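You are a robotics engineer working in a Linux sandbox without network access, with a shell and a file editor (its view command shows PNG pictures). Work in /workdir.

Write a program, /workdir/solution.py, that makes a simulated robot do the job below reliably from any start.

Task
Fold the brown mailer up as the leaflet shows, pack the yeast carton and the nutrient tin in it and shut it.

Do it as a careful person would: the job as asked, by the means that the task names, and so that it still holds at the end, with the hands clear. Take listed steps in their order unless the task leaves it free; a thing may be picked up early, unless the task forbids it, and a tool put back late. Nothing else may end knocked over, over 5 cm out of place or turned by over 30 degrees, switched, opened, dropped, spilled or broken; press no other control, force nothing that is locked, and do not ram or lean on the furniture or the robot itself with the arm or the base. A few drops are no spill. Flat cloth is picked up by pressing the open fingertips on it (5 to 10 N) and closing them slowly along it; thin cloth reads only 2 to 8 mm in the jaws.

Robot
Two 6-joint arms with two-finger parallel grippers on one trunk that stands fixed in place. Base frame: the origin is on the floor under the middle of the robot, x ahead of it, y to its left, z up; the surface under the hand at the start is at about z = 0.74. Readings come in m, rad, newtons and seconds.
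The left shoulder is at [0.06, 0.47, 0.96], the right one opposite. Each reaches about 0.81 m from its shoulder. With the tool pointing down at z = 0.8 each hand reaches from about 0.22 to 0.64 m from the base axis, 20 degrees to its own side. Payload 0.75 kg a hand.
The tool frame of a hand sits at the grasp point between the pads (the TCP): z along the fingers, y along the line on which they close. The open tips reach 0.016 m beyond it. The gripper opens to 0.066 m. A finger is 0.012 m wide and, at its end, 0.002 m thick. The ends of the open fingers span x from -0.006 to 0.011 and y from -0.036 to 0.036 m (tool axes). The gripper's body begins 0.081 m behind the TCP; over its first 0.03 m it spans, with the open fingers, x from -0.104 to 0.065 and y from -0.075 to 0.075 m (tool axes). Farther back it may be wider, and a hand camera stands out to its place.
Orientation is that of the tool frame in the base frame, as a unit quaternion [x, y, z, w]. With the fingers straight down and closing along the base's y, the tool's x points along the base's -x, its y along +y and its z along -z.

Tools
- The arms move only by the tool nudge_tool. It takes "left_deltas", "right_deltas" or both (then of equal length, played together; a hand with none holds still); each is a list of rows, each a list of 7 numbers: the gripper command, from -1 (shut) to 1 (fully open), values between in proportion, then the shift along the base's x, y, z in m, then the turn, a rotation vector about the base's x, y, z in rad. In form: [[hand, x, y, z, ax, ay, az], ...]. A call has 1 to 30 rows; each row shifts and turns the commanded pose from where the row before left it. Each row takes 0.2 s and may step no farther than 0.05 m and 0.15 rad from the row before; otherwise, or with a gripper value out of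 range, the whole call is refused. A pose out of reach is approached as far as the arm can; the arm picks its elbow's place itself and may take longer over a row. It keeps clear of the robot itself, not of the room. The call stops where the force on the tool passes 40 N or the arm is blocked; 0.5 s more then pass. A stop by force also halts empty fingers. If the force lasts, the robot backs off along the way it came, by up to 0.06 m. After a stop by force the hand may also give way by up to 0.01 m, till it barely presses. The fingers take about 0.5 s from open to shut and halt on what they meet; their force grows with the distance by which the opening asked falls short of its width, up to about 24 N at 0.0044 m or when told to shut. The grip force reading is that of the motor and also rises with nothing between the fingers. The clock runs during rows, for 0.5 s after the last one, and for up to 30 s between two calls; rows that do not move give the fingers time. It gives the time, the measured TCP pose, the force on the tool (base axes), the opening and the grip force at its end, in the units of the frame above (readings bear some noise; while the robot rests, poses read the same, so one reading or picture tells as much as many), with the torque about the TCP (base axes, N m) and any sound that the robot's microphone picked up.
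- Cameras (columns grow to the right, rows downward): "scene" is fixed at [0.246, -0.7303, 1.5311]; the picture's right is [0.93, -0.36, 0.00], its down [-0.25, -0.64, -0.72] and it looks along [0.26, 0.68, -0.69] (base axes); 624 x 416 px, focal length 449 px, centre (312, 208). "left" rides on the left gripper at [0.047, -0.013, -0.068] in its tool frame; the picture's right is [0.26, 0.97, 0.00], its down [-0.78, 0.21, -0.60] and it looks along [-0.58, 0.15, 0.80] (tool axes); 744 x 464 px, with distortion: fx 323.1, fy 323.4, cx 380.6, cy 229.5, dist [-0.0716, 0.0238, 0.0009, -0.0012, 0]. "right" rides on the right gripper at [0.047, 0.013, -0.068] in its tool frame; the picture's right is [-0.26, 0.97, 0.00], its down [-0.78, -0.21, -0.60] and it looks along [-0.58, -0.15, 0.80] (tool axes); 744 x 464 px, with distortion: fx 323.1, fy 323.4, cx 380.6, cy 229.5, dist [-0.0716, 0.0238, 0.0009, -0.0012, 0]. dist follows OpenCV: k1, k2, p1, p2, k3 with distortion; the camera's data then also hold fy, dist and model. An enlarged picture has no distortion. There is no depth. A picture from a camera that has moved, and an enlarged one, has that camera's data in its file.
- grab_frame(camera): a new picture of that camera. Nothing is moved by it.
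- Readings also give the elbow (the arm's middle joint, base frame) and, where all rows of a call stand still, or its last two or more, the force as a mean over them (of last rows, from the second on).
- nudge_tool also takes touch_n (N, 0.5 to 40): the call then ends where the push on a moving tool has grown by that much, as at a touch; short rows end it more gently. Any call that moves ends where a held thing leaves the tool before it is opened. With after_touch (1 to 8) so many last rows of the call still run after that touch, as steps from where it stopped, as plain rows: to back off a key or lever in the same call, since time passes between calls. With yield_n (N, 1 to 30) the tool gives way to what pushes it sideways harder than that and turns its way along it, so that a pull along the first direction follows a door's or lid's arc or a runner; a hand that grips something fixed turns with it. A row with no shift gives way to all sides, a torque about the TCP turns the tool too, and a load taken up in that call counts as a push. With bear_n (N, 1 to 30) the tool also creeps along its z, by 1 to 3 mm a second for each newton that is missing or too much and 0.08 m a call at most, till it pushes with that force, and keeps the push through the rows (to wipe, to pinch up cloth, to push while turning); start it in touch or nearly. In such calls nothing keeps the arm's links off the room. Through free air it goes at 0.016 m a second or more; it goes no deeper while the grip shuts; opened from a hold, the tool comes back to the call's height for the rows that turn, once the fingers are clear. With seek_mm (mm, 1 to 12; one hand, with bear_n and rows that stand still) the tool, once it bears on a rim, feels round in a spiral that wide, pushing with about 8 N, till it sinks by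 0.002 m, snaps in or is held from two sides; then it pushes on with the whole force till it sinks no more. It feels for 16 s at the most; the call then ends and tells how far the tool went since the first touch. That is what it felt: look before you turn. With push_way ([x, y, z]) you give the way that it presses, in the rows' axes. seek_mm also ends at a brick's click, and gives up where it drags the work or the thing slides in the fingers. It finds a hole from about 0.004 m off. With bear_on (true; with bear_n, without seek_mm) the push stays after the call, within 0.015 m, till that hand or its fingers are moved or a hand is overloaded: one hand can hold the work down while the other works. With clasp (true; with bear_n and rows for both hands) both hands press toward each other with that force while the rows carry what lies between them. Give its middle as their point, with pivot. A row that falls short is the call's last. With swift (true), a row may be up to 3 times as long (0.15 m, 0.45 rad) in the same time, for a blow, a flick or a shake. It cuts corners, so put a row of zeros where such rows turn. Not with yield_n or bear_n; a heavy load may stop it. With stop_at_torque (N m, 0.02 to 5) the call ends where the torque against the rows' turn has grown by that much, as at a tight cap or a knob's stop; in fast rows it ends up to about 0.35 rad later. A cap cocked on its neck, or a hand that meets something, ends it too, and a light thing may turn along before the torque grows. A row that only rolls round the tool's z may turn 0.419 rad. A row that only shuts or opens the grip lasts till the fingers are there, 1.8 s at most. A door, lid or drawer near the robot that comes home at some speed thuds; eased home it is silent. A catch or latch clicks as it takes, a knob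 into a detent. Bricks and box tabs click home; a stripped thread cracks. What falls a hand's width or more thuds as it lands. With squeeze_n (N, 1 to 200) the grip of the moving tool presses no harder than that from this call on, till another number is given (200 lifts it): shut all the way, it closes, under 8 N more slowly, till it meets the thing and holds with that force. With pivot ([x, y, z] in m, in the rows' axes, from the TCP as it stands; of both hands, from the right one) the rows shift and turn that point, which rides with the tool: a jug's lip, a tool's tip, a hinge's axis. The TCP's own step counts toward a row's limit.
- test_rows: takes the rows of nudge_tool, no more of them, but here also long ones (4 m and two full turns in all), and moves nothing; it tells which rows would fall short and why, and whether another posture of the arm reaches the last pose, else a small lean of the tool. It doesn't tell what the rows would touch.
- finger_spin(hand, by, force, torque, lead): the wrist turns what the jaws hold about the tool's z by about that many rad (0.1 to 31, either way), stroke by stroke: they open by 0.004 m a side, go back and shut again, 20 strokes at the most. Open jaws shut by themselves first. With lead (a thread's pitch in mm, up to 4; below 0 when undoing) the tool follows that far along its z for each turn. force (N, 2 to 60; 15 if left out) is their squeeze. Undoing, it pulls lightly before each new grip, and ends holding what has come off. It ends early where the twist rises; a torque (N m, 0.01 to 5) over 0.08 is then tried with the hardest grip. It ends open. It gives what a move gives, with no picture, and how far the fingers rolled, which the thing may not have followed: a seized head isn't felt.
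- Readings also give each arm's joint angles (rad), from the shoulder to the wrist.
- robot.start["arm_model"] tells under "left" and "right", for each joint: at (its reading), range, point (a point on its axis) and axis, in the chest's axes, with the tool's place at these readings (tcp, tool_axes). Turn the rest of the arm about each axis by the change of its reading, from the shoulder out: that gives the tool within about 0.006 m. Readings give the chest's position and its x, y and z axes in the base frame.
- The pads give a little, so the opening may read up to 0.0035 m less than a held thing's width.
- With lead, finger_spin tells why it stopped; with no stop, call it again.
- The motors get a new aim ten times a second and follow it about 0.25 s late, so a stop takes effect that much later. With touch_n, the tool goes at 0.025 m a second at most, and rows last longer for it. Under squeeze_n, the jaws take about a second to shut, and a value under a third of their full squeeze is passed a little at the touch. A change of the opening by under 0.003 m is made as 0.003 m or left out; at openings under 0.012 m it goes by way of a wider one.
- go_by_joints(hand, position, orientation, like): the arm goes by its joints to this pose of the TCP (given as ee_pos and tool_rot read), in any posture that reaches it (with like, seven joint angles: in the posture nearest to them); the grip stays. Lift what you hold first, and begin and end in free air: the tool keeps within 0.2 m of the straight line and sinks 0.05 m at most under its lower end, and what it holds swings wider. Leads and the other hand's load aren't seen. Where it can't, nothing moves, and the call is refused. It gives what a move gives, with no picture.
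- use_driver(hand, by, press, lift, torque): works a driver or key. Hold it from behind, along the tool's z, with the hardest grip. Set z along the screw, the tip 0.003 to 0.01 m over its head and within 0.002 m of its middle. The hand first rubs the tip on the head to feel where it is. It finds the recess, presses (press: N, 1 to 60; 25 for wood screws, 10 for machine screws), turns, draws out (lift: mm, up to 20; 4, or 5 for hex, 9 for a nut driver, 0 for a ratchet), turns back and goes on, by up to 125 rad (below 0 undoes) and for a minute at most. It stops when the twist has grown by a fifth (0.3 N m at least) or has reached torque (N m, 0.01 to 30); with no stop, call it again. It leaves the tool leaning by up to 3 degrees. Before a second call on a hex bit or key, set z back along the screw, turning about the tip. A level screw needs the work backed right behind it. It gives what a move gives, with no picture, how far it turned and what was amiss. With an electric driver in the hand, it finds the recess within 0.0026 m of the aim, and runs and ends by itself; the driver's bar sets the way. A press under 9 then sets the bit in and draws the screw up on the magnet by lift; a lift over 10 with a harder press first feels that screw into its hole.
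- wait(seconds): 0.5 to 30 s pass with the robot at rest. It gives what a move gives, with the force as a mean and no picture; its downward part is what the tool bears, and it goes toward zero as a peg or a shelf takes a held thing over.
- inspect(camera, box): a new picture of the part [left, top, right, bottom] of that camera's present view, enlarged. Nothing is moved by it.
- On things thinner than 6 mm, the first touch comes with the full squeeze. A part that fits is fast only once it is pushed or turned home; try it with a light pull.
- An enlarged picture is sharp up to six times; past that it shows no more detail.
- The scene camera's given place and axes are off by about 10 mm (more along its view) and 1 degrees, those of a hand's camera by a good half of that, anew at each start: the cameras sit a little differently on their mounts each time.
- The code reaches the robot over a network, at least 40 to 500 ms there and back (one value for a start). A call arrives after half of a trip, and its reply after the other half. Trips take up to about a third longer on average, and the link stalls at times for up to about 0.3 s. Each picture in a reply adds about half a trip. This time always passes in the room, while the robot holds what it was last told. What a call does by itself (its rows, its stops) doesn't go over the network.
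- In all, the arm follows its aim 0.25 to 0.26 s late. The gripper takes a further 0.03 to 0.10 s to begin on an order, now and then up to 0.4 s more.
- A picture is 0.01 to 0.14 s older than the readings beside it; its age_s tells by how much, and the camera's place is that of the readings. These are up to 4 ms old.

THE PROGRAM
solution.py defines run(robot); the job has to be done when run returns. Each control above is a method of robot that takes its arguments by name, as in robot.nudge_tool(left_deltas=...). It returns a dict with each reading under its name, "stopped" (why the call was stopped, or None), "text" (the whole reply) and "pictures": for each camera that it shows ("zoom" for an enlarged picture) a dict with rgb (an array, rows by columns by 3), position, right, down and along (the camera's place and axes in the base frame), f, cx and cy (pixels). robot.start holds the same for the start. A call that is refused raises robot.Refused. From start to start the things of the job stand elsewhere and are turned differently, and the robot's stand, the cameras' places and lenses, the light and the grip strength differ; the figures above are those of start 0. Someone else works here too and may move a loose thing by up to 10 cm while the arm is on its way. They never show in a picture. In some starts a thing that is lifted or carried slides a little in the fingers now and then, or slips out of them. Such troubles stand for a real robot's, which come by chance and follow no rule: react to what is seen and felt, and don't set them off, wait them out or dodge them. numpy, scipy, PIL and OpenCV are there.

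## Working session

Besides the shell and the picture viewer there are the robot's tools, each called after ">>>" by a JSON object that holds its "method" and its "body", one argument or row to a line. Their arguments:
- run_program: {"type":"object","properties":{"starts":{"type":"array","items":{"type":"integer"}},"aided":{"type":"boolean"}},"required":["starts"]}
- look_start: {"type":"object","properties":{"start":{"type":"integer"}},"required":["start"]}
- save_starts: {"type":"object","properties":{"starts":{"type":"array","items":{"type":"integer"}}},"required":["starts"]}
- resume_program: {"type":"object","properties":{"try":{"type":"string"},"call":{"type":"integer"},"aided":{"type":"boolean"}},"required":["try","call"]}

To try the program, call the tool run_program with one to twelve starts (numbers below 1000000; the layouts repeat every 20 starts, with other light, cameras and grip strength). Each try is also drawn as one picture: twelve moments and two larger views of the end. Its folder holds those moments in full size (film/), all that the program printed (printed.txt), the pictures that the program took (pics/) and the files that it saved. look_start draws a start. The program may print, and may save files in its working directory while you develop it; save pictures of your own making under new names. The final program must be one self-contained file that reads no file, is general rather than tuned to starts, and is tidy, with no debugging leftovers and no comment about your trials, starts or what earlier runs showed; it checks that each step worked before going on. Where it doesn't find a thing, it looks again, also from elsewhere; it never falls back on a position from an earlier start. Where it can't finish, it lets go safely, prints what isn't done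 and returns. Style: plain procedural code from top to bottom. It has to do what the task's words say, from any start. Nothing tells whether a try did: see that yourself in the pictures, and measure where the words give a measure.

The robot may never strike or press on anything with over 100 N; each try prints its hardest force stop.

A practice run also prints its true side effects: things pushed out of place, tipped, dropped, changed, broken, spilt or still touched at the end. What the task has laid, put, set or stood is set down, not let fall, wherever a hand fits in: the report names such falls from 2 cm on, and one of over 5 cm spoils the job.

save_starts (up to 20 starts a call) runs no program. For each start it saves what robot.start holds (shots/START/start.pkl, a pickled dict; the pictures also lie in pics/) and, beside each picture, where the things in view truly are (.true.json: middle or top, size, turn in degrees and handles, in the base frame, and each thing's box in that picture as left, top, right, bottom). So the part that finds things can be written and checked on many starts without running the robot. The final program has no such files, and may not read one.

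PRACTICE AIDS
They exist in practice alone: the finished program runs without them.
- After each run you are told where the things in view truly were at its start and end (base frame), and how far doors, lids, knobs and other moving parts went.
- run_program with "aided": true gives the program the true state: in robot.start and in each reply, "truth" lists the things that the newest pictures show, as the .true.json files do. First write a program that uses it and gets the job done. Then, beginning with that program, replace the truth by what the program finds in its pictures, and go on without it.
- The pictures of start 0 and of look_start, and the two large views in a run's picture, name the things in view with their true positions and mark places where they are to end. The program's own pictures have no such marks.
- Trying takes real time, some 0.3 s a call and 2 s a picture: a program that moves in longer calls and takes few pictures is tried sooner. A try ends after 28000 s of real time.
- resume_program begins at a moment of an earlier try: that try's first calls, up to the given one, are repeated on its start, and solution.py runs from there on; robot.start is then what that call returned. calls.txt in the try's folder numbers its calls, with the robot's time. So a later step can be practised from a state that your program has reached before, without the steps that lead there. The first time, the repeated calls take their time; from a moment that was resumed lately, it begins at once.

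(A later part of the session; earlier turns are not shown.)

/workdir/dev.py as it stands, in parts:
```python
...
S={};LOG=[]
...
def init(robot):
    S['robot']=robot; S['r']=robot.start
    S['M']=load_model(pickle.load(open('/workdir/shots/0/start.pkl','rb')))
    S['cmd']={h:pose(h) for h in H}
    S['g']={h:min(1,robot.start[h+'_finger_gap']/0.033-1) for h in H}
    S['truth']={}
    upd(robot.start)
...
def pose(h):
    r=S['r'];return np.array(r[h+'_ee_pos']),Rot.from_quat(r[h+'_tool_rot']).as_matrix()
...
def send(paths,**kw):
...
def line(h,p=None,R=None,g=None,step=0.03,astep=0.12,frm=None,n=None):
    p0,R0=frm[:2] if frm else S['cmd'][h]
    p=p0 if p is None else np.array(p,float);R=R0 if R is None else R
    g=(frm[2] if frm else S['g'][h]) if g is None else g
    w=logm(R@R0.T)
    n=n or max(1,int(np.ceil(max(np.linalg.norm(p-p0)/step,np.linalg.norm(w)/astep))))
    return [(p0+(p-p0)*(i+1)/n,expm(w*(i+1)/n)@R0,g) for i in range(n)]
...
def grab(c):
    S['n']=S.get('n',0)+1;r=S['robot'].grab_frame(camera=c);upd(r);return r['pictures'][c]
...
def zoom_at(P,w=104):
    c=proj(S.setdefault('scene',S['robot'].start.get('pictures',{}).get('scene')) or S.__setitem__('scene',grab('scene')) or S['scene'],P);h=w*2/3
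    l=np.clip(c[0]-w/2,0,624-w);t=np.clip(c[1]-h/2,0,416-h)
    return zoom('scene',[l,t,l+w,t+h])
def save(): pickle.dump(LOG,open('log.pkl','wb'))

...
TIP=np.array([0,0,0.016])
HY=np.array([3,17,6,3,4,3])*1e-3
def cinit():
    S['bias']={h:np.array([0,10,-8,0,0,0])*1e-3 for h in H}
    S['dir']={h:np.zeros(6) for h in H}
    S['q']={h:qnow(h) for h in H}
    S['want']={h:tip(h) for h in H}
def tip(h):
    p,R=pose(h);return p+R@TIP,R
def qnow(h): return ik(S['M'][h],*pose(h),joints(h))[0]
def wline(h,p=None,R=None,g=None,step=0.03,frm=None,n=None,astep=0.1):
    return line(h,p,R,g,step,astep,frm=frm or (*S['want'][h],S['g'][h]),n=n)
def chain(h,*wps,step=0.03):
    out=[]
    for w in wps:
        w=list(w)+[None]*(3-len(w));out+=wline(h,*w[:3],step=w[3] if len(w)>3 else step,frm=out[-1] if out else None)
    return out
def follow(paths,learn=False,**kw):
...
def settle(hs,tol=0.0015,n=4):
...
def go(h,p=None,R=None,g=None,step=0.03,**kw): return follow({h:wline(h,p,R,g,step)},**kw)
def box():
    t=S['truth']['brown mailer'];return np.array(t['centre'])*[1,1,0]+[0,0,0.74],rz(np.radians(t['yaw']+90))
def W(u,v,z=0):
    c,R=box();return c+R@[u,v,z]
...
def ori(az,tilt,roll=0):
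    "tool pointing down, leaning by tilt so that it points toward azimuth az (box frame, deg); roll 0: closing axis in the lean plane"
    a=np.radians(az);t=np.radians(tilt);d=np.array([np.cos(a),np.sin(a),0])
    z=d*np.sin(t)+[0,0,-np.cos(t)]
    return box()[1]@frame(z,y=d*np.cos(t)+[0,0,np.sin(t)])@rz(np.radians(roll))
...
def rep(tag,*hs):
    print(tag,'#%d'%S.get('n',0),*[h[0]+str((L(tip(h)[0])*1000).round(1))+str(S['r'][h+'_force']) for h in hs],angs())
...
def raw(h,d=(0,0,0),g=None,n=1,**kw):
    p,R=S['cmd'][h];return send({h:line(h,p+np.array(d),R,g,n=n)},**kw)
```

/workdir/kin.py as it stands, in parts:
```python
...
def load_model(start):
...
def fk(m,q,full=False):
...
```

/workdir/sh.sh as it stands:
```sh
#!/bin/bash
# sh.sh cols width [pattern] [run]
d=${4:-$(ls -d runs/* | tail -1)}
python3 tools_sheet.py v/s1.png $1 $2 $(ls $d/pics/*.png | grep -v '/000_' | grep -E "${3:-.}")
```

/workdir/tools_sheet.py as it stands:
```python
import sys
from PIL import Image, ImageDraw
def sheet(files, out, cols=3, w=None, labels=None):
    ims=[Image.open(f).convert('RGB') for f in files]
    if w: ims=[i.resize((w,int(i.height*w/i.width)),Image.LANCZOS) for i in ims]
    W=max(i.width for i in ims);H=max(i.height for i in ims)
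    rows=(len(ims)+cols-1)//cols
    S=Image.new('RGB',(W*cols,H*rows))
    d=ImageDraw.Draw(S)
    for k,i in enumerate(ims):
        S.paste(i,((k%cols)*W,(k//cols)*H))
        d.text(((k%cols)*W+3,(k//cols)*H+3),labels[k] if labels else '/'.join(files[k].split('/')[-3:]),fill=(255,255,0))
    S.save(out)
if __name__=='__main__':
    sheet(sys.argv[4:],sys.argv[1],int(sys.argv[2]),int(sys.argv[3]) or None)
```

>>> {"method": "run_program", "body": {
  "starts": [8],
  "aided": true
}}

```text
start 8: the program ran to its end; ended at 29 s after 20 calls; force stops 0; side effects: refill is still touched; picture: runs/008_start8/film.png
truly, at the start (base frame, m): brown mailer middle [0.305, -0.081, 0.741], turned -76.0 degrees; yeast carton middle [0.403, 0.32, 0.749], turned -151.0 degrees; brown mailer inside top [0.309, -0.08, 0.743], turned -76.0 degrees; nutrient tin middle [0.398, -0.376, 0.749], turned -137.0 degrees; brown mailer left back ear middle [0.364, 0.055, 0.741], turned to 0.0 degrees (shut 90.0, open 0.0); brown mailer left inner wall middle [0.257, 0.104, 0.741], turned to 0.0 degrees (shut 90.0, open 0.0); brown mailer left wall top middle [0.266, 0.072, 0.741], turned to 0.0 degrees (shut 90.0, open 0.0); brown mailer left outer wall middle [0.274, 0.039, 0.741], turned to 0.0 degrees (shut 90.0, open 0.0); brown mailer right inner wall middle [0.352, -0.267, 0.741], turned to 0.0 degrees (shut 90.0, open 0.0); brown mailer left lid wing middle [0.457, 0.066, 0.741], turned to 0.0 degrees (shut 90.0, open 0.0); brown mailer right wall top middle [0.344, -0.234, 0.741], turned to 0.0 degrees (shut 90.0, open 0.0); brown mailer right outer wall middle [0.336, -0.201, 0.741], turned to 0.0 degrees (shut 90.0, open 0.0); brown mailer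 right back ear middle [0.422, -0.173, 0.741], turned to 0.0 degrees (shut 90.0, open 0.0); brown mailer right front ear middle [0.246, -0.218, 0.741], turned to -0.0 degrees (shut 90.0, open 0.0); brown mailer back wall middle [0.394, -0.059, 0.741], turned to -0.0 degrees (shut 90.0, open 0.0); brown mailer left front ear middle [0.188, 0.01, 0.741], turned to -0.0 degrees (shut 90.0, open 0.0)
truly, at the end (base frame, m): brown mailer middle [0.308, -0.087, 0.741], turned -75.0 degrees; yeast carton middle [0.403, 0.32, 0.749], turned -151.0 degrees; brown mailer inside top [0.311, -0.086, 0.743], turned -75.0 degrees; nutrient tin middle [0.398, -0.376, 0.749], turned -137.0 degrees; brown mailer right inner wall middle [0.356, -0.272, 0.742], turned to -0.0 degrees (shut 90.0, open 0.0); brown mailer right wall top middle [0.347, -0.24, 0.742], turned to -0.0 degrees (shut 90.0, open 0.0); brown mailer left outer wall middle [0.276, 0.033, 0.742], turned to 0.0 degrees (shut 90.0, open 0.0); brown mailer right outer wall middle [0.339, -0.207, 0.742], turned to 0.0 degrees (shut 90.0, open 0.0); brown mailer back wall middle [0.397, -0.064, 0.741], turned to 0.0 degrees (shut 90.0, open 0.0); brown mailer left wall top middle [0.268, 0.066, 0.742], turned to -0.0 degrees (shut 90.0, open 0.0); brown mailer left back ear middle [0.366, 0.049, 0.742], turned to 0.0 degrees (shut 90.0, open 0.0); brown mailer front wall middle [0.219, -0.11, 0.742], turned to 0.0 degrees (shut 90.0, open 0.0); brown mailer left front ear middle [0.19, 0.003, 0.742], turned to 0.0 degrees (shut 90.0, open 0.0); brown mailer right back ear middle [0.425, -0.178, 0.742], turned to 0.0 degrees (shut 90.0, open 0.0); brown mailer right front ear middle [0.249, -0.224, 0.742], turned to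 0.0 degrees (shut 90.0, open 0.0); brown mailer left inner wall middle [0.259, 0.098, 0.742], turned to -0.0 degrees (shut 90.0, open 0.0)
truly, parts that move: brown mailer left back ear turns from 90 (shut) to 0 (open) degrees: 0 at the start, 0 to 0 on the way, 0 at the end; brown mailer left inner wall turns from 90 (shut) to 0 (open) degrees: 0 at the start, 0 to 0 on the way, -0 at the end; brown mailer left wall top turns from 90 (shut) to 0 (open) degrees: 0 at the start, 0 to 0 on the way, -0 at the end; brown mailer left outer wall turns from 90 (shut) to 0 (open) degrees: 0 at the start, 0 to 0 on the way, 0 at the end; brown mailer right inner wall turns from 90 (shut) to 0 (open) degrees: 0 at the start, 0 to 0 on the way, -0 at the end; brown mailer left lid wing turns from 90 (shut) to 0 (open) degrees: 0 at the start, 0 to 0 on the way, 0 at the end; brown mailer right wall top turns from 90 (shut) to 0 (open) degrees: 0 at the start, 0 to 0 on the way, -0 at the end; brown mailer right outer wall turns from 90 (shut) to 0 (open) degrees: 0 at the start, 0 to 0 on the way, 0 at the end
([array([-0.2, -0.4,  0.6]), array([-1. , -0.1,  0.6])], 3)
STOP stopped in row 1 (left hand): the force on the tool changed by as much as was asked; the commanded pose now lies on the row's line, as far along as th
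land #6 l[ 0.2 47.8 14.5][-1.1, 1.8, -0.3] r[   1.1 -191.8   19.5][1.1, 1.1, -0.6]  @[0.305, -0.081, 0.741] -76.0 t0
bear #7 l[ 1.  45.1  3.4][-3.1, 9.9, 12.0] r[  -3.2 -187.4   19.5][0.8, 1.9, -0.2]  @[0.307, -0.085, 0.741] -75.0 t0
STOP stopped in row 1 (right hand): the force on the tool changed by as much as was asked; the commanded pose now lies on the row's line, as far along as t
land #8 l[ 1.4 44.7  3.4][-4.6, 12.6, 14.7] r[  -3.6 -186.5   17. ][0.9, 1.3, -2.5]  @[0.307, -0.086, 0.741] -75.0 t0
close #10 l[ 1.7 45.3  3.4][-6.5, 14.3, 14.7] r[  -4.6 -186.7   16.7][-0.5, -1.7, -1.3]  @[0.307, -0.087, 0.741] -75.0 t0
0.039 0.0
3 #14 l[ 0.9 45.1  3.2][-7.4, 17.8, 16.1] r[  -4.6 -187.5   17.5][-0.8, -1.1, -8.5]  @[0.308, -0.087, 0.741] -75.0 t0
0.039 0.0
8 #16 l[ 0.9 45.1  3.2][-7.9, 16.7, 15.3] r[  -3.9 -187.2   22.5][-1.8, 0.8, -8.8]  @[0.308, -0.087, 0.741] -75.0 t0
0.039 0.1
15 #18 l[ 0.9 45.   3.2][-8.0, 17.0, 15.8] r[  -1.2 -186.9   31.1][-1.1, 0.1, -8.9]  @[0.308, -0.087, 0.741] -75.0 t0
0.039 0.2
30 #20 l[ 0.9 45.   3.2][-8.2, 16.5, 15.9] r[   1.4 -187.5   46. ][-1.0, -1.2, -8.1]  @[0.308, -0.087, 0.741] -75.0 t0
0.039 0.1
```

```bash
cd /workdir; ./sh.sh 4 470; head -3 $(ls -d runs/* | tail -1)/printed.txt
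```

```text
([array([-0.2, -0.4,  0.6]), array([-1. , -0.1,  0.6])], 3)
STOP stopped in row 1 (left hand): the force on the tool changed by as much as was asked; the commanded pose now lies on the row's line, as far along as th
land #6 l[ 0.2 47.8 14.5][-1.1, 1.8, -0.3] r[   1.1 -191.8   19.5][1.1, 1.1, -0.6]  @[0.305, -0.081, 0.741] -76.0 t0
```

View /workdir/v/s1.png

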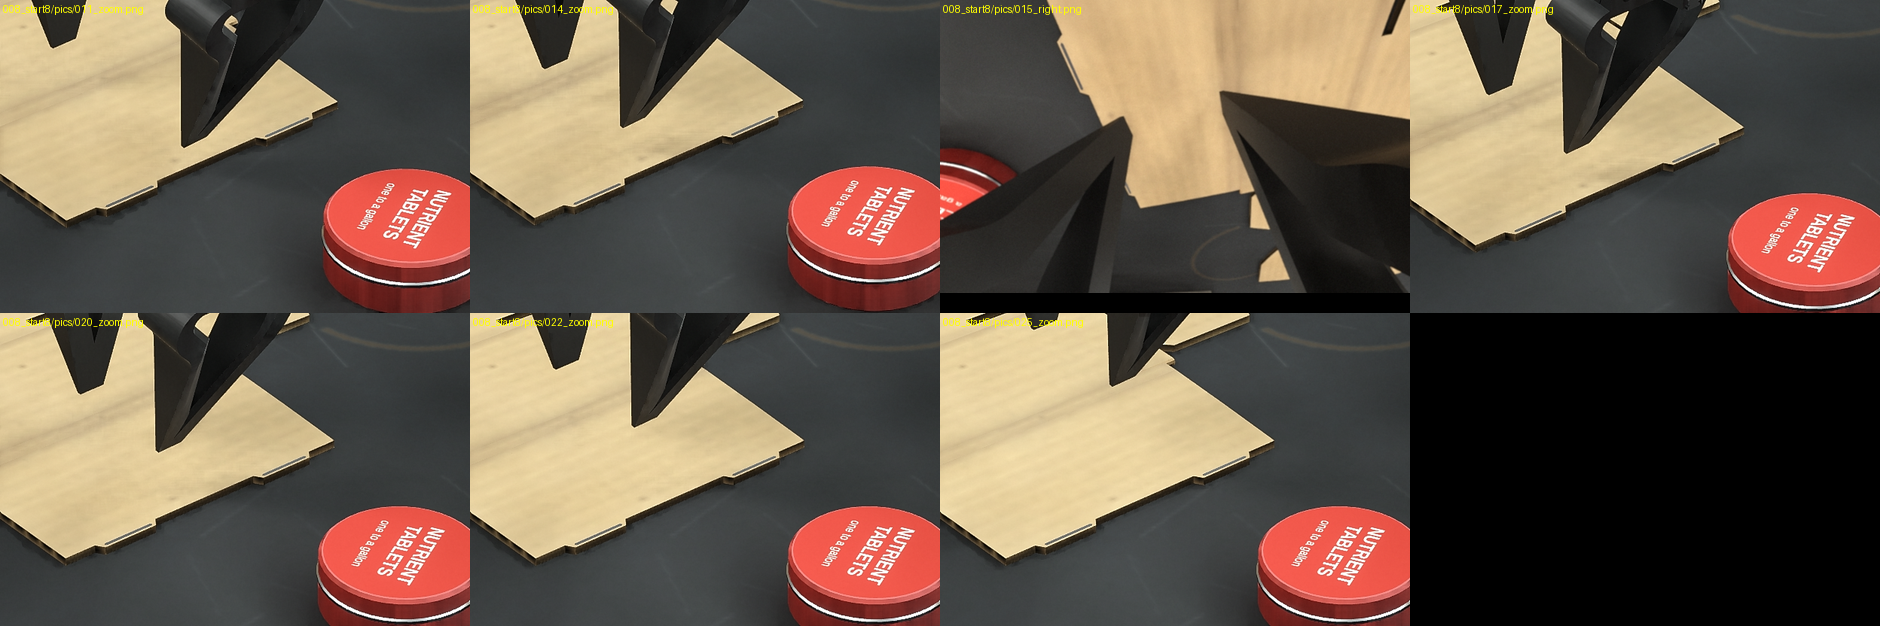

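```bash
cd /workdir; cat > fitj3.py <<'E'
import sys,glob; from dev import *
np.set_printoptions(precision=2,suppress=True,linewidth=200)
M=load_model(pickle.load(open('/workdir/shots/0/start.pkl','rb')))
for f,sl in ((glob.glob('runs/005*/log.pkl')[0],slice(None)),(glob.glob('runs/004*/log.pkl')[0],slice(-40,None)),(glob.glob('runs/007*/log.pkl')[0],slice(0,12))):
  L=pickle.load(open(f,'rb'))[sl]
  for h in H:
   for mode in (0,1):
    A=[];b=[]
    for l in L:
        r=l['r'];q=np.array(r[h+'_joint angles'])[IDX]
        q=ik(M[h],np.array(r[h+'_ee_pos']),Rot.from_quat(r[h+'_tool_rot']).as_matrix(),q)[0]
        p,R,J,_=fk(M[h],q,True)
        qc,e=ik(M[h],*l['cmd'][h],q)
        P=np.linalg.pinv(J[:3].T) if mode==0 else np.linalg.inv(J.T)[:3]
        A.append(np.c_[-P*(qc-q),-P][:,[0,1,2,3,4,6,7,8,9,10]]);b.append(r[h+'_force'])
    A=np.vstack(A);b=np.concatenate(b);x=np.linalg.lstsq(A,b,rcond=None)[0]
    print(f[5:8],h,mode,x,np.std(A@x-b).round(2),np.std(b).round(2))
E
python3 fitj3.py
```

```text
005 left 0 [ 49.86 123.28 222.98  94.1   16.02   2.65   3.81  -8.05 -15.7   14.25] 2.03 3.48
005 left 1 [  2.57  87.19 149.44 -15.69 -44.94   1.82   3.29   5.68   0.32   4.92] 2.12 3.48
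005 right 0 [ 78.67 113.79 179.59  87.84 182.36   3.53  -0.3   -3.78 -13.3    6.27] 1.88 3.23
005 right 1 [ 48.37  67.77 132.67 -14.57 -65.82   2.37   4.6    6.55   0.19   6.13] 2.08 3.23
004 left 0 [110.72 102.75 395.78 154.06 296.72  -3.45  -0.02   3.78   7.95   2.01] 3.52 6.87
004 left 1 [ 40.35 108.65 114.95  44.07 -70.47  -0.06  -0.56   1.31  -1.51   0.12] 3.48 6.87
004 right 0 [131.45  65.95 379.12  86.   262.41  -1.87  -1.21   1.31   3.     4.13] 3.35 5.51
004 right 1 [ 17.18  28.28 176.37   2.01 -34.17  -0.22  -1.15  -0.11  -0.09  -0.96] 3.8 5.51
007 left 0 [383.44  58.27 359.54 703.97 382.54 -37.5   20.84 -48.12 187.97 109.58] 2.55 7.79
007 left 1 [155.18 130.3  135.14 -75.22   7.85  -4.78 -39.3  -35.65   2.93 -39.42] 2.74 7.79
007 right 0 [140.52  58.88 207.74 140.2  625.78 -45.88  37.39 -31.3   53.17  99.6 ] 2.09 10.75
007 right 1 [100.23 145.   252.52 -35.19 135.35   4.69  10.72  16.27   3.64  20.78] 4.31 10.75
```

```bash
cd /workdir; cat > fitj3.py <<'E'
import sys,glob; from dev import *
np.set_printoptions(precision=2,suppress=True,linewidth=200)
M=load_model(pickle.load(open('/workdir/shots/0/start.pkl','rb')))
for f,sl in ((glob.glob('runs/005*/log.pkl')[0],slice(None)),(glob.glob('runs/004*/log.pkl')[0],slice(-40,None)),(glob.glob('runs/007*/log.pkl')[0],slice(0,12))):
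  L=pickle.load(open(f,'rb'))[sl]
  for h in H:
    D=[];T0=[];T1=[];T2=[]
    for l in L:
        r=l['r'];q=np.array(r[h+'_joint angles'])[IDX]
        p,R,J,pts=fk(M[h],q,True)
        qc,e=ik(M[h],*l['cmd'][h],q)
        F=np.array(r[h+'_force']);Mo=np.array(r[h+'_moment'])
        D.append(qc-q);T0.append(J[:3].T@F);T1.append(J.T@np.r_[F,Mo-np.cross(R[:,2]*0.2,F)]);T2.append(J[3:].T@Mo)
    D=np.array(D)
    for nm,T in(('Jv',T0),('wrist',T1),('M',T2)):
        T=np.array(T);o=''
        for j in range(6):
            k,b=np.polyfit(D[:,j],T[:,j],1);o+=' | k%.0f r%.2f/%.2f'%(-k,np.std(T[:,j]-k*D[:,j]-b),np.std(T[:,j]))
        print(f[5:8],h,nm,o)
E
python3 fitj3.py
```

```text
005 left Jv  | k22 r0.39/0.40 | k114 r0.69/1.62 | k229 r1.33/2.05 | k-19 r0.24/0.26 | k27 r0.78/0.79 | k0 r0.00/0.00
005 left wrist  | k23 r0.26/0.27 | k111 r0.47/1.49 | k187 r0.71/1.45 | k7 r0.07/0.08 | k27 r0.23/0.26 | k-0 r0.06/0.06
005 left M  | k9 r0.09/0.09 | k10 r0.20/0.23 | k24 r0.17/0.23 | k7 r0.07/0.08 | k27 r0.23/0.26 | k-0 r0.06/0.06
005 right Jv  | k66 r0.36/0.41 | k101 r0.67/1.51 | k233 r1.37/1.90 | k-22 r0.22/0.23 | k78 r0.63/0.73 | k0 r0.00/0.00
005 right wrist  | k51 r0.23/0.28 | k104 r0.41/1.45 | k197 r0.83/1.39 | k13 r0.07/0.09 | k42 r0.22/0.29 | k2 r0.06/0.06
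005 right M  | k6 r0.09/0.09 | k13 r0.20/0.26 | k30 r0.20/0.26 | k13 r0.07/0.09 | k42 r0.22/0.29 | k2 r0.06/0.07
004 left Jv  | k25 r0.88/0.89 | k26 r1.33/1.41 | k240 r2.57/3.62 | k-9 r0.32/0.34 | k-51 r2.08/2.10 | k-0 r0.00/0.00
004 left wrist  | k33 r0.36/0.41 | k113 r0.58/2.11 | k97 r1.20/1.59 | k2 r0.08/0.08 | k10 r0.30/0.31 | k-1 r0.05/0.05
004 left M  | k0 r0.12/0.12 | k0 r0.28/0.28 | k-4 r0.27/0.28 | k2 r0.08/0.08 | k10 r0.30/0.31 | k-1 r0.05/0.05
004 right Jv  | k-2 r0.78/0.78 | k13 r1.29/1.30 | k285 r2.10/3.29 | k-1 r0.43/0.43 | k-21 r1.62/1.63 | k-0 r0.00/0.00
004 right wrist  | k4 r0.33/0.33 | k54 r1.10/1.42 | k135 r1.04/1.59 | k-0 r0.09/0.09 | k8 r0.34/0.35 | k0 r0.06/0.06
004 right M  | k2 r0.17/0.17 | k1 r0.30/0.30 | k-14 r0.27/0.30 | k-0 r0.09/0.09 | k8 r0.34/0.35 | k0 r0.06/0.06
007 left Jv  | k60 r0.37/0.43 | k93 r1.52/2.41 | k364 r1.38/2.74 | k6 r0.05/0.07 | k76 r1.52/1.57 | k0 r0.00/0.00
007 left wrist  | k42 r0.23/0.28 | k140 r0.81/2.92 | k157 r0.59/1.18 | k-0 r0.04/0.04 | k23 r0.15/0.19 | k-0 r0.04/0.04
007 left M  | k-5 r0.04/0.04 | k-4 r0.16/0.18 | k-11 r0.17/0.18 | k-0 r0.04/0.04 | k23 r0.15/0.19 | k-0 r0.04/0.04
007 right Jv  | k152 r0.39/0.66 | k111 r1.13/2.29 | k373 r1.49/2.57 | k54 r0.29/0.38 | k272 r1.03/2.00 | k-0 r0.00/0.00
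007 right wrist  | k-6 r0.56/0.57 | k182 r2.00/3.82 | k142 r0.54/0.96 | k6 r0.05/0.06 | k-22 r0.19/0.24 | k4 r0.05/0.05
007 right M  | k-14 r0.10/0.11 | k-2 r0.15/0.15 | k2 r0.15/0.15 | k6 r0.05/0.06 | k-22 r0.19/0.23 | k4 r0.05/0.05
```

```bash
cd /workdir
cat >> dev.py <<'E'
KJ=np.array([43,120,227,10.4,37,10.4])
def land(h,step=0.0015,n=20):
    "step down till the tip stalls"
    for i in range(n):
        p,R=S['want'][h];go(h,p-[0,0,step]);lag=tip(h)[0][2]-S['want'][h][0][2]
        if i==0: l0=min(lag,0.001)
        if lag-l0>0.0016: break
    return i
def press(h,F,g=None):
    m=S['M'][h];q=qnow(h);p,R,J,_=fk(m,q,True);tau=J.T@np.r_[F,np.cross(R@TIP,F)]
    s=np.clip(tau/0.3,-1,1)*[0,1,1,0,0,0]
    pc,Rc=fk(m,q+S['bias'][h]+HY*s+tau/KJ)
    S['q'][h]=q;S['want'][h]=tip(h);S['dir'][h]=s
    return send({h:line(h,pc,Rc,g,step=0.006)})
E
cat > solution.py <<'E'
import sys; sys.path.insert(0,'/workdir')
from dev import *
def run(robot):
    init(robot);cinit()
    RR=ori(90,9);RL=ori(-90,5,180)
    follow({'right':wline('right',W(0,-0.192,0.03),RR,1),'left':wline('left',W(0,0.05,0.03),RL,-1)})
    follow({'right':wline('right',W(0,-0.192,0.014)),'left':wline('left',W(0,0.05,0.010))})
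    print(settle(H))
    rep(land('left'),*H)
    press('left',[0,0,-10]);rep('press',*H)
    rep(land('right'),*H)
    press('right',[0,0,-0.5]);rep('press',*H)
    zoom_at(W(0,-0.2,0.01))
    raw('right',g=0.2,n=6,squeeze_n=5);rep('close',*H);print(S['r']['right_finger_gap'],S['r']['right_finger_force'])
    zoom_at(W(0,-0.2,0.01));grab('right')
    p=tip('right')[0]
    for z in (3,8,15,30):
        go('right',p+[0,0,z/1000],step=0.003);zoom_at(W(0,-0.2,0.02),104);rep(z,*H);print(S['r']['right_finger_gap'],S['r']['right_finger_force'])
    save()
E
```

```text
(no output)
```

>>> {"method": "run_program", "body": {
  "starts": [8],
  "aided": true
}}

```text
start 8: the program ran to its end; ended at 46 s after 31 calls; force stops 0; side effects: refill is still touched; picture: runs/009_start8/film.png
truly, at the start (base frame, m): brown mailer middle [0.305, -0.081, 0.741], turned -76.0 degrees; yeast carton middle [0.403, 0.32, 0.749], turned -151.0 degrees; brown mailer inside top [0.309, -0.08, 0.743], turned -76.0 degrees; nutrient tin middle [0.398, -0.376, 0.749], turned -137.0 degrees; brown mailer left back ear middle [0.364, 0.055, 0.741], turned to 0.0 degrees (shut 90.0, open 0.0); brown mailer left inner wall middle [0.257, 0.104, 0.741], turned to 0.0 degrees (shut 90.0, open 0.0); brown mailer left wall top middle [0.266, 0.072, 0.741], turned to 0.0 degrees (shut 90.0, open 0.0); brown mailer left outer wall middle [0.274, 0.039, 0.741], turned to 0.0 degrees (shut 90.0, open 0.0); brown mailer right inner wall middle [0.352, -0.267, 0.741], turned to 0.0 degrees (shut 90.0, open 0.0); brown mailer left lid wing middle [0.457, 0.066, 0.741], turned to 0.0 degrees (shut 90.0, open 0.0); brown mailer right wall top middle [0.344, -0.234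, 0.741], turned to 0.0 degrees (shut 90.0, open 0.0); brown mailer right outer wall middle [0.336, -0.201, 0.741], turned to 0.0 degrees (shut 90.0, open 0.0); brown mailer right back ear middle [0.422, -0.173, 0.741], turned to 0.0 degrees (shut 90.0, open 0.0); brown mailer right front ear middle [0.246, -0.218, 0.741], turned to -0.0 degrees (shut 90.0, open 0.0); brown mailer back wall middle [0.394, -0.059, 0.741], turned to -0.0 degrees (shut 90.0, open 0.0); brown mailer left front ear middle [0.188, 0.01, 0.741], turned to -0.0 degrees (shut 90.0, open 0.0)
truly, at the end (base frame, m): brown mailer middle [0.305, -0.08, 0.741], turned -76.0 degrees; yeast carton middle [0.403, 0.32, 0.749], turned -151.0 degrees; brown mailer inside top [0.309, -0.079, 0.743], turned -76.0 degrees; nutrient tin middle [0.398, -0.376, 0.749], turned -137.0 degrees; brown mailer right inner wall middle [0.352, -0.265, 0.743], turned to 0.4 degrees (shut 90.0, open 0.0); brown mailer right wall top middle [0.344, -0.233, 0.742], turned to 0.6 degrees (shut 90.0, open 0.0); brown mailer left outer wall middle [0.274, 0.04, 0.742], turned to 0.0 degrees (shut 90.0, open 0.0); brown mailer right outer wall middle [0.336, -0.2, 0.742], turned to 0.7 degrees (shut 90.0, open 0.0); brown mailer left wall top middle [0.265, 0.072, 0.742], turned to -0.0 degrees (shut 90.0, open 0.0); brown mailer left back ear middle [0.363, 0.056, 0.742], turned to 0.0 degrees (shut 90.0, open 0.0); brown mailer back wall middle [0.394, -0.057, 0.741], turned to 0.0 degrees (shut 90.0, open 0.0); brown mailer left front ear middle [0.188, 0.011, 0.742], turned to 0.0 degrees (shut 90.0, open 0.0); brown mailer front wall middle [0.216, -0.103, 0.742], turned to 0.0 degrees (shut 90.0, open 0.0); brown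 mailer right front ear middle [0.246, -0.217, 0.742], turned to 0.0 degrees (shut 90.0, open 0.0); brown mailer left inner wall middle [0.257, 0.105, 0.742], turned to -0.0 degrees (shut 90.0, open 0.0); brown mailer right back ear middle [0.422, -0.171, 0.742], turned to 0.0 degrees (shut 90.0, open 0.0)
truly, parts that move: brown mailer left back ear turns from 90 (shut) to 0 (open) degrees: 0 at the start, 0 to 0 on the way, 0 at the end; brown mailer left inner wall turns from 90 (shut) to 0 (open) degrees: 0 at the start, 0 to 0 on the way, -0 at the end; brown mailer left wall top turns from 90 (shut) to 0 (open) degrees: 0 at the start, 0 to 0 on the way, -0 at the end; brown mailer left outer wall turns from 90 (shut) to 0 (open) degrees: 0 at the start, 0 to 0 on the way, 0 at the end; brown mailer right inner wall turns from 90 (shut) to 0 (open) degrees: 0 at the start, 0 to 0.4 on the way, 0.4 at the end; brown mailer left lid wing turns from 90 (shut) to 0 (open) degrees: 0 at the start, 0 to 0 on the way, 0 at the end; brown mailer right wall top turns from 90 (shut) to 0 (open) degrees: 0 at the start, 0 to 0.6 on the way, 0.6 at the end; brown mailer right outer wall turns from 90 (shut) to 0 (open) degrees: 0 at the start, 0 to 1.3 on the way, 0.7 at the end
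([array([ 0.9, -0.8,  2.9]), array([ 0.5, -0.8,  0.5])], 3)
3 #10 l[-2.1 54.5  3.1][-6.4, 11.8, 4.8] r[  -0.5 -190.4   13.8][7.9, 5.1, -8.0]  @[0.305, -0.082, 0.742] -76.0 t0
press #11 l[-2.5 54.6  3.1][6.1, -9.0, 21.8] r[  -0.5 -190.4   13.8][9.4, 5.3, -8.1]  @[0.305, -0.082, 0.741] -76.0 t0
6 #18 l[-2.5 55.1  3. ][-0.7, 2.9, 18.4] r[  -0.3 -191.4    6.2][-2.6, -2.7, 16.4]  @[0.305, -0.082, 0.741] -76.0 t0
press #19 l[-2.5 55.1  3. ][-1.1, 3.3, 20.4] r[  -0.3 -191.5    6.2][-0.8, -1.4, 7.2]  @[0.305, -0.082, 0.741] -76.0 t0
close #21 l[-1.7 55.2  2.8][-0.5, 1.0, 23.3] r[  -2.7 -198.2    5.5][0.0, -6.8, 2.6]  @[0.305, -0.081, 0.741] -75.0 t0
0.044 3.2
3 #25 l[-3.  54.3  2.7][-0.4, 0.2, 22.9] r[   0.  -200.8    8. ][7.7, 4.4, -8.8] row=1 @[0.305, -0.08, 0.741] -76.0 t0
0.0405 0.6
8 #27 l[-3.  54.3  2.7][-0.3, 1.7, 21.9] r[  -0.7 -200.9   12.5][4.1, 1.1, -8.0] row=1 @[0.305, -0.08, 0.741] -76.0 t0
0.0405 0.1
15 #29 l[-3.  54.3  2.7][-0.3, 0.7, 20.5] r[  -2.2 -201.1   18.3][-0.7, -0.6, -8.4] row=1 @[0.305, -0.08, 0.741] -76.0 t0
0.0405 0.0
30 #31 l[-3.  54.3  2.7][0.2, 2.1, 22.2] r[   0.5 -199.4   34.3][-1.6, -0.9, -8.3] row=1 @[0.305, -0.08, 0.741] -76.0 t0
0.0405 0.1
```

```bash
cd /workdir; ./sh.sh 4 470
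```

```text
(no output)
```

View /workdir/v/s1.png

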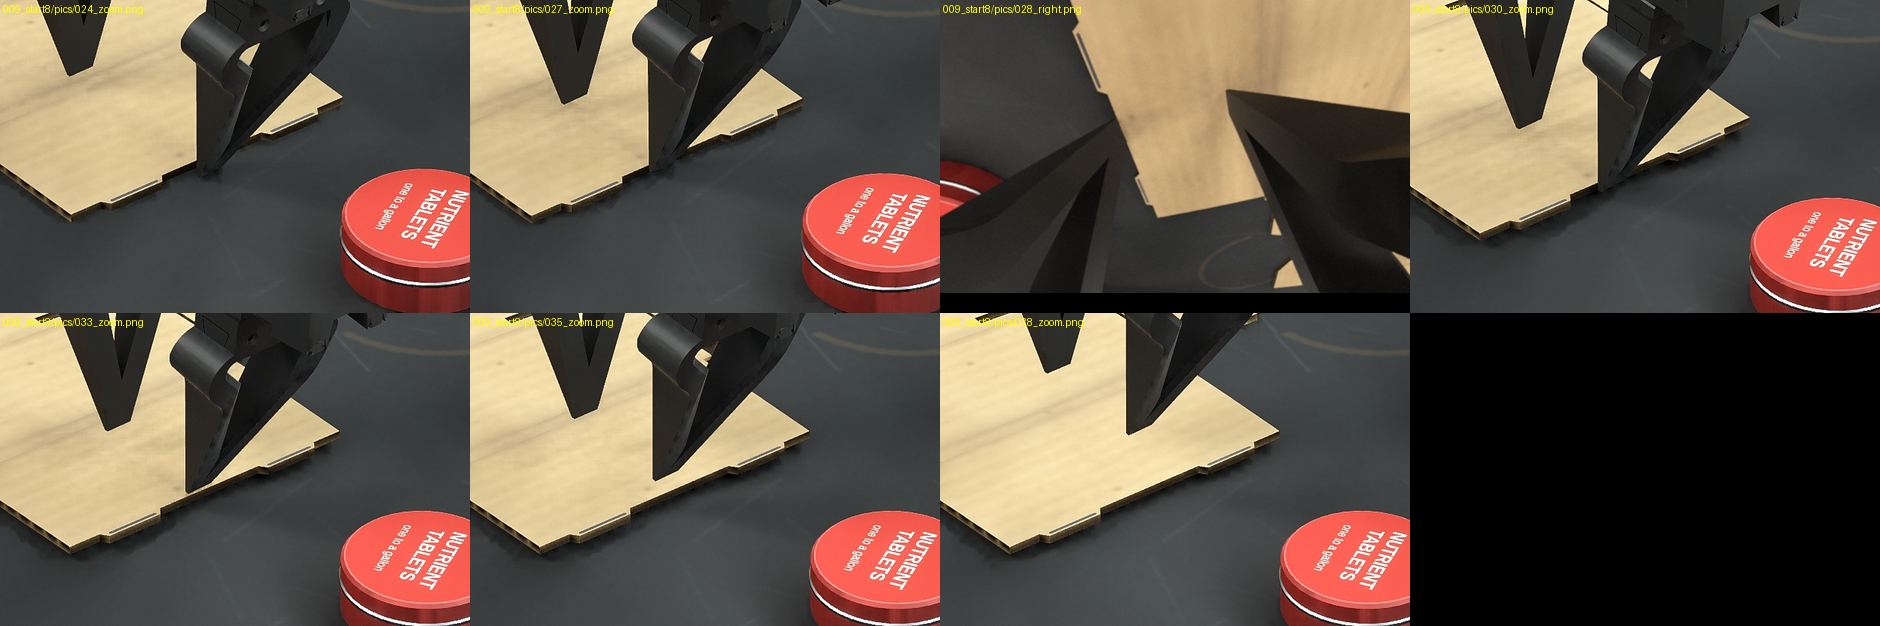

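```bash
cd /workdir; cat > solution.py <<'E'
import sys; sys.path.insert(0,'/workdir')
from dev import *
def run(robot):
    init(robot);cinit()
    RR=ori(90,12);RL=ori(-90,5,180)
    follow({'right':wline('right',W(0,-0.192,0.03),RR,1),'left':wline('left',W(0,0.05,0.03),RL,-1)})
    follow({'right':wline('right',W(0,-0.192,0.014)),'left':wline('left',W(0,0.05,0.010))})
    settle(H)
    land('left');press('left',[0,0,-8])
    land('right');press('right',[0,0,-0.5]);rep('press',*H)
    p=tip('right')[0]
    raw('right',g=0.1,n=6,squeeze_n=6);rep('close',*H);print(S['r']['right_finger_gap'],S['r']['right_finger_force'])
    zoom_at(W(0,-0.2,0.01))
    for z in (3,8,15,30,45):
        dv=0.125-np.sqrt(0.125**2-(z/1000)**2)
        go('right',p+box()[1]@[0,dv,z/1000],step=0.003);zoom_at(W(0,-0.2,0.02),124);rep(z,*H);print(S['r']['right_finger_gap'],S['r']['right_finger_force'])
    raw('right',g=1,n=4);zoom_at(W(0,-0.2,0.02),124);rep('open',*H)
    save()
E
```

```text
(no output)
```

>>> {"method": "run_program", "body": {
  "starts": [8],
  "aided": true
}}

```text
start 8: the program ran to its end; ended at 45 s after 29 calls; force stops 0; side effects: refill is still touched; picture: runs/010_start8/film.png
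truly, at the start (base frame, m): brown mailer middle [0.305, -0.081, 0.741], turned -76.0 degrees; yeast carton middle [0.403, 0.32, 0.749], turned -151.0 degrees; brown mailer inside top [0.309, -0.08, 0.743], turned -76.0 degrees; nutrient tin middle [0.398, -0.376, 0.749], turned -137.0 degrees; brown mailer left back ear middle [0.364, 0.055, 0.741], turned to 0.0 degrees (shut 90.0, open 0.0); brown mailer left inner wall middle [0.257, 0.104, 0.741], turned to 0.0 degrees (shut 90.0, open 0.0); brown mailer left wall top middle [0.266, 0.072, 0.741], turned to 0.0 degrees (shut 90.0, open 0.0); brown mailer left outer wall middle [0.274, 0.039, 0.741], turned to 0.0 degrees (shut 90.0, open 0.0); brown mailer right inner wall middle [0.352, -0.267, 0.741], turned to 0.0 degrees (shut 90.0, open 0.0); brown mailer left lid wing middle [0.457, 0.066, 0.741], turned to 0.0 degrees (shut 90.0, open 0.0); brown mailer right wall top middle [0.344, -0.234, 0.741], turned to 0.0 degrees (shut 90.0, open 0.0); brown mailer right outer wall middle [0.336, -0.201, 0.741], turned to 0.0 degrees (shut 90.0, open 0.0); brown mailer right back ear middle [0.422, -0.173, 0.741], turned to 0.0 degrees (shut 90.0, open 0.0); brown mailer right front ear middle [0.246, -0.218, 0.741], turned to -0.0 degrees (shut 90.0, open 0.0); brown mailer back wall middle [0.394, -0.059, 0.741], turned to -0.0 degrees (shut 90.0, open 0.0); brown mailer left front ear middle [0.188, 0.01, 0.741], turned to -0.0 degrees (shut 90.0, open 0.0)
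truly, at the end (base frame, m): brown mailer middle [0.305, -0.08, 0.741], turned -76.0 degrees; yeast carton middle [0.403, 0.32, 0.749], turned -151.0 degrees; brown mailer inside top [0.309, -0.079, 0.743], turned -76.0 degrees; nutrient tin middle [0.398, -0.376, 0.749], turned -137.0 degrees; brown mailer right inner wall middle [0.352, -0.265, 0.743], turned to -0.2 degrees (shut 90.0, open 0.0); brown mailer left outer wall middle [0.274, 0.041, 0.742], turned to 0.0 degrees (shut 90.0, open 0.0); brown mailer right wall top middle [0.344, -0.232, 0.742], turned to -0.4 degrees (shut 90.0, open 0.0); brown mailer right outer wall middle [0.336, -0.2, 0.742], turned to 0.9 degrees (shut 90.0, open 0.0); brown mailer left wall top middle [0.265, 0.073, 0.742], turned to -0.0 degrees (shut 90.0, open 0.0); brown mailer left back ear middle [0.363, 0.057, 0.742], turned to 0.0 degrees (shut 90.0, open 0.0); brown mailer back wall middle [0.394, -0.057, 0.741], turned to -0.0 degrees (shut 90.0, open 0.0); brown mailer left front ear middle [0.188, 0.011, 0.742], turned to 0.0 degrees (shut 90.0, open 0.0); brown mailer front wall middle [0.216, -0.102, 0.742], turned to 0.0 degrees (shut 90.0, open 0.0); brown mailer right front ear middle [0.246, -0.216, 0.742], turned to 0.0 degrees (shut 90.0, open 0.0); brown mailer right back ear middle [0.422, -0.171, 0.742], turned to 0.0 degrees (shut 90.0, open 0.0); brown mailer left inner wall middle [0.257, 0.106, 0.742], turned to -0.0 degrees (shut 90.0, open 0.0)
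truly, parts that move: brown mailer left back ear turns from 90 (shut) to 0 (open) degrees: 0 at the start, 0 to 0 on the way, 0 at the end; brown mailer left inner wall turns from 90 (shut) to 0 (open) degrees: 0 at the start, 0 to 0 on the way, -0 at the end; brown mailer left wall top turns from 90 (shut) to 0 (open) degrees: 0 at the start, 0 to 0 on the way, -0 at the end; brown mailer left outer wall turns from 90 (shut) to 0 (open) degrees: 0 at the start, 0 to 0 on the way, 0 at the end; brown mailer right inner wall turns from 90 (shut) to 0 (open) degrees: 0 at the start, -0.2 to 13.5 on the way, -0.2 at the end; brown mailer left lid wing turns from 90 (shut) to 0 (open) degrees: 0 at the start, 0 to 0 on the way, 0 at the end; brown mailer right wall top turns from 90 (shut) to 0 (open) degrees: 0 at the start, -0.4 to 14.1 on the way, -0.4 at the end; brown mailer right outer wall turns from 90 (shut) to 0 (open) degrees: 0 at the start, 0 to 8.3 on the way, 0.9 at the end
press #15 l[-1.4 53.1  3. ][7.0, -16.3, 12.5] r[   1.4 -190.1    8. ][-8.5, -4.9, 10.6]  @[0.305, -0.082, 0.741] -76.0 t0
close #16 l[-1.8 53.   3.1][5.2, -11.3, 14.8] r[   2.2 -197.4    6.3][-0.8, -7.7, 4.9]  @[0.305, -0.081, 0.741] -76.0 t0
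0.0462 4.0
3 #19 l[-2.1 52.5  3.1][4.9, -9.6, 14.5] r[   0.9 -199.9    8. ][3.5, -6.7, -8.1] row=1 @[0.305, -0.08, 0.741] -76.0 t0
0.042 5.0
8 #21 l[-2.1 52.5  3.1][4.9, -10.1, 15.1] r[   1.1 -199.6   12.2][0.2, -8.7, -9.5] row=2 @[0.305, -0.08, 0.741] -76.0 t0
0.042 5.0
15 #23 l[-2.1 52.6  3. ][4.7, -8.8, 14.9] r[   1.2 -199.    18.3][-0.9, -11.3, -8.9] riw=3 row=2 rwt=3 @[0.305, -0.08, 0.741] -76.0 t0
0.0418 4.3
30 #25 l[-2.2 53.   3.2][4.6, -8.0, 14.9] r[   1.6 -194.1   36.2][-0.4, -7.6, -6.6] riw=12 row=2 rwt=12 @[0.305, -0.08, 0.741] -76.0 t0
0.0382 3.2
45 #27 l[-2.2 53.   3.2][4.2, -8.3, 15.1] r[   1.7 -188.1   51.8][-1.6, -7.0, -7.2] riw=14 row=8 rwt=14 @[0.305, -0.08, 0.741] -76.0 t0
0.038 1.9
open #29 l[-2.2 53.   3.2][3.5, -9.5, 15.5] r[   0.9 -183.4   52.6][-0.7, -2.2, -6.3] row=1 @[0.305, -0.08, 0.741] -76.0 t0
```

```bash
cd /workdir; ./sh.sh 4 470
```

```text
(no output)
```

View /workdir/v/s1.png

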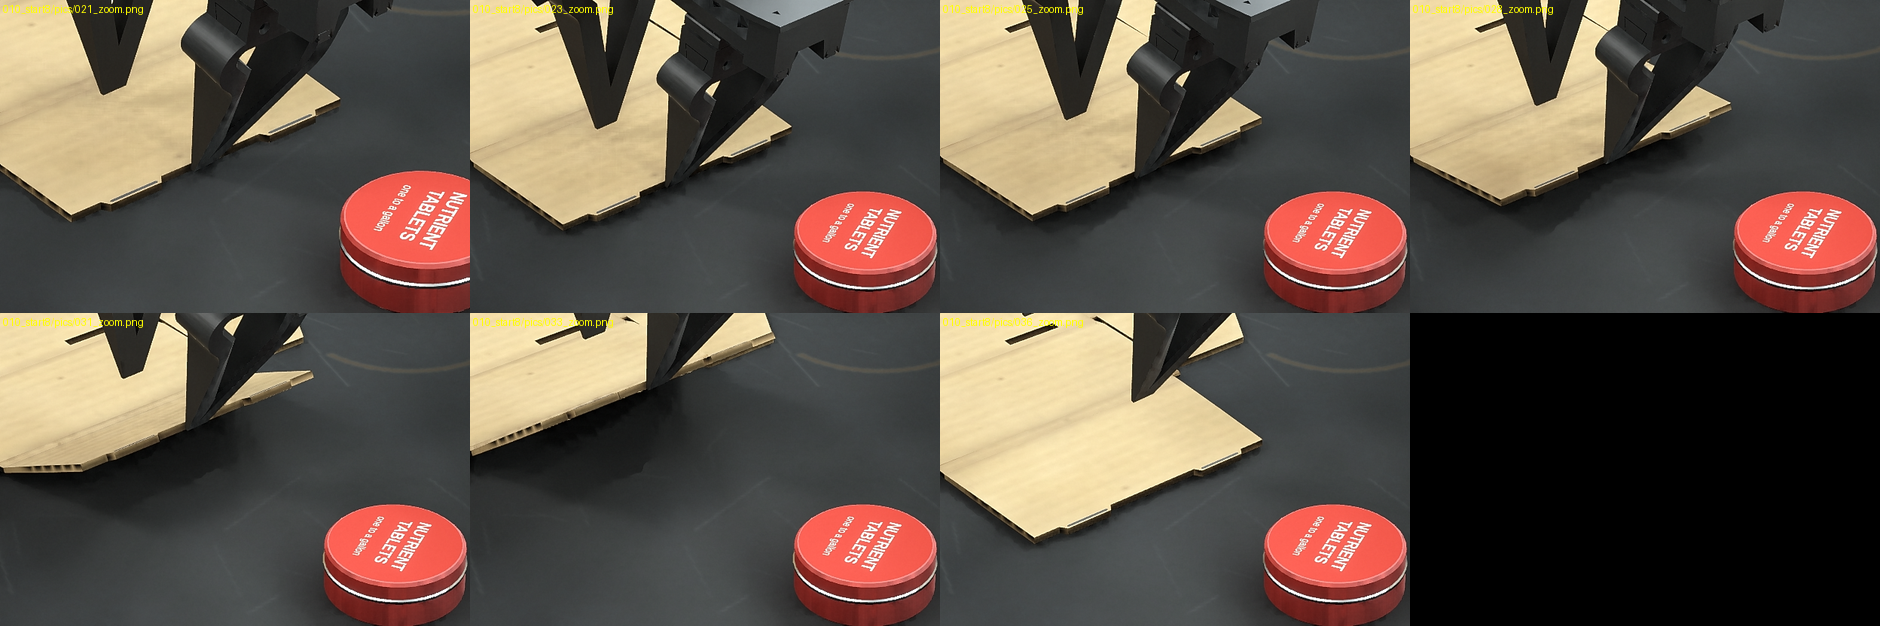

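```bash
cd /workdir
cat >> dev.py <<'E'
def lift_side(h,sg,tilt=12):
    "sg: +1 left side"
    go(h,W(0,sg*0.192,0.014));settle([h]);land(h);press(h,[0,0,-0.5])
    p=tip(h)[0]
    raw(h,g=0.1,n=6,squeeze_n=6)
    follow({h:chain(h,*[(p+box()[1]@[0,-sg*(0.125-np.sqrt(0.125**2-z*z)),z],None,None,0.004) for z in(0.008,0.015,0.03,0.045)])})
E
cat > solution.py <<'E'
import sys; sys.path.insert(0,'/workdir')
from dev import *
def run(robot):
    init(robot);cinit()
    RR=ori(90,12);RL=ori(-90,25,180)
    follow({'right':wline('right',W(0,-0.192,0.03),RR,1),'left':wline('left',W(0,0.075,0.03),RL,-1)})
    go('left',W(0,0.075,0.010));settle(['left'])
    land('left');press('left',[0,0,-8])
    lift_side('right',-1)
    def look(t): zoom_at(W(0,-0.1,0.05),200);rep(t,'right')
    look('lifted')
    go('right',W(0,-0.13,0.058),ori(90,20),0.1,step=0.006);look('a')
    go('right',W(0,-0.11,0.058),ori(90,20),1,step=0.006);look('b')
    for v in (-0.085,-0.062,-0.045,-0.03):
        go('right',W(0,v,0.055),ori(90,25),step=0.008);look(v)
        go('right',W(0,v-0.05,0.055),step=0.01);look('back')
    save()
E
```

```text
(no output)
```

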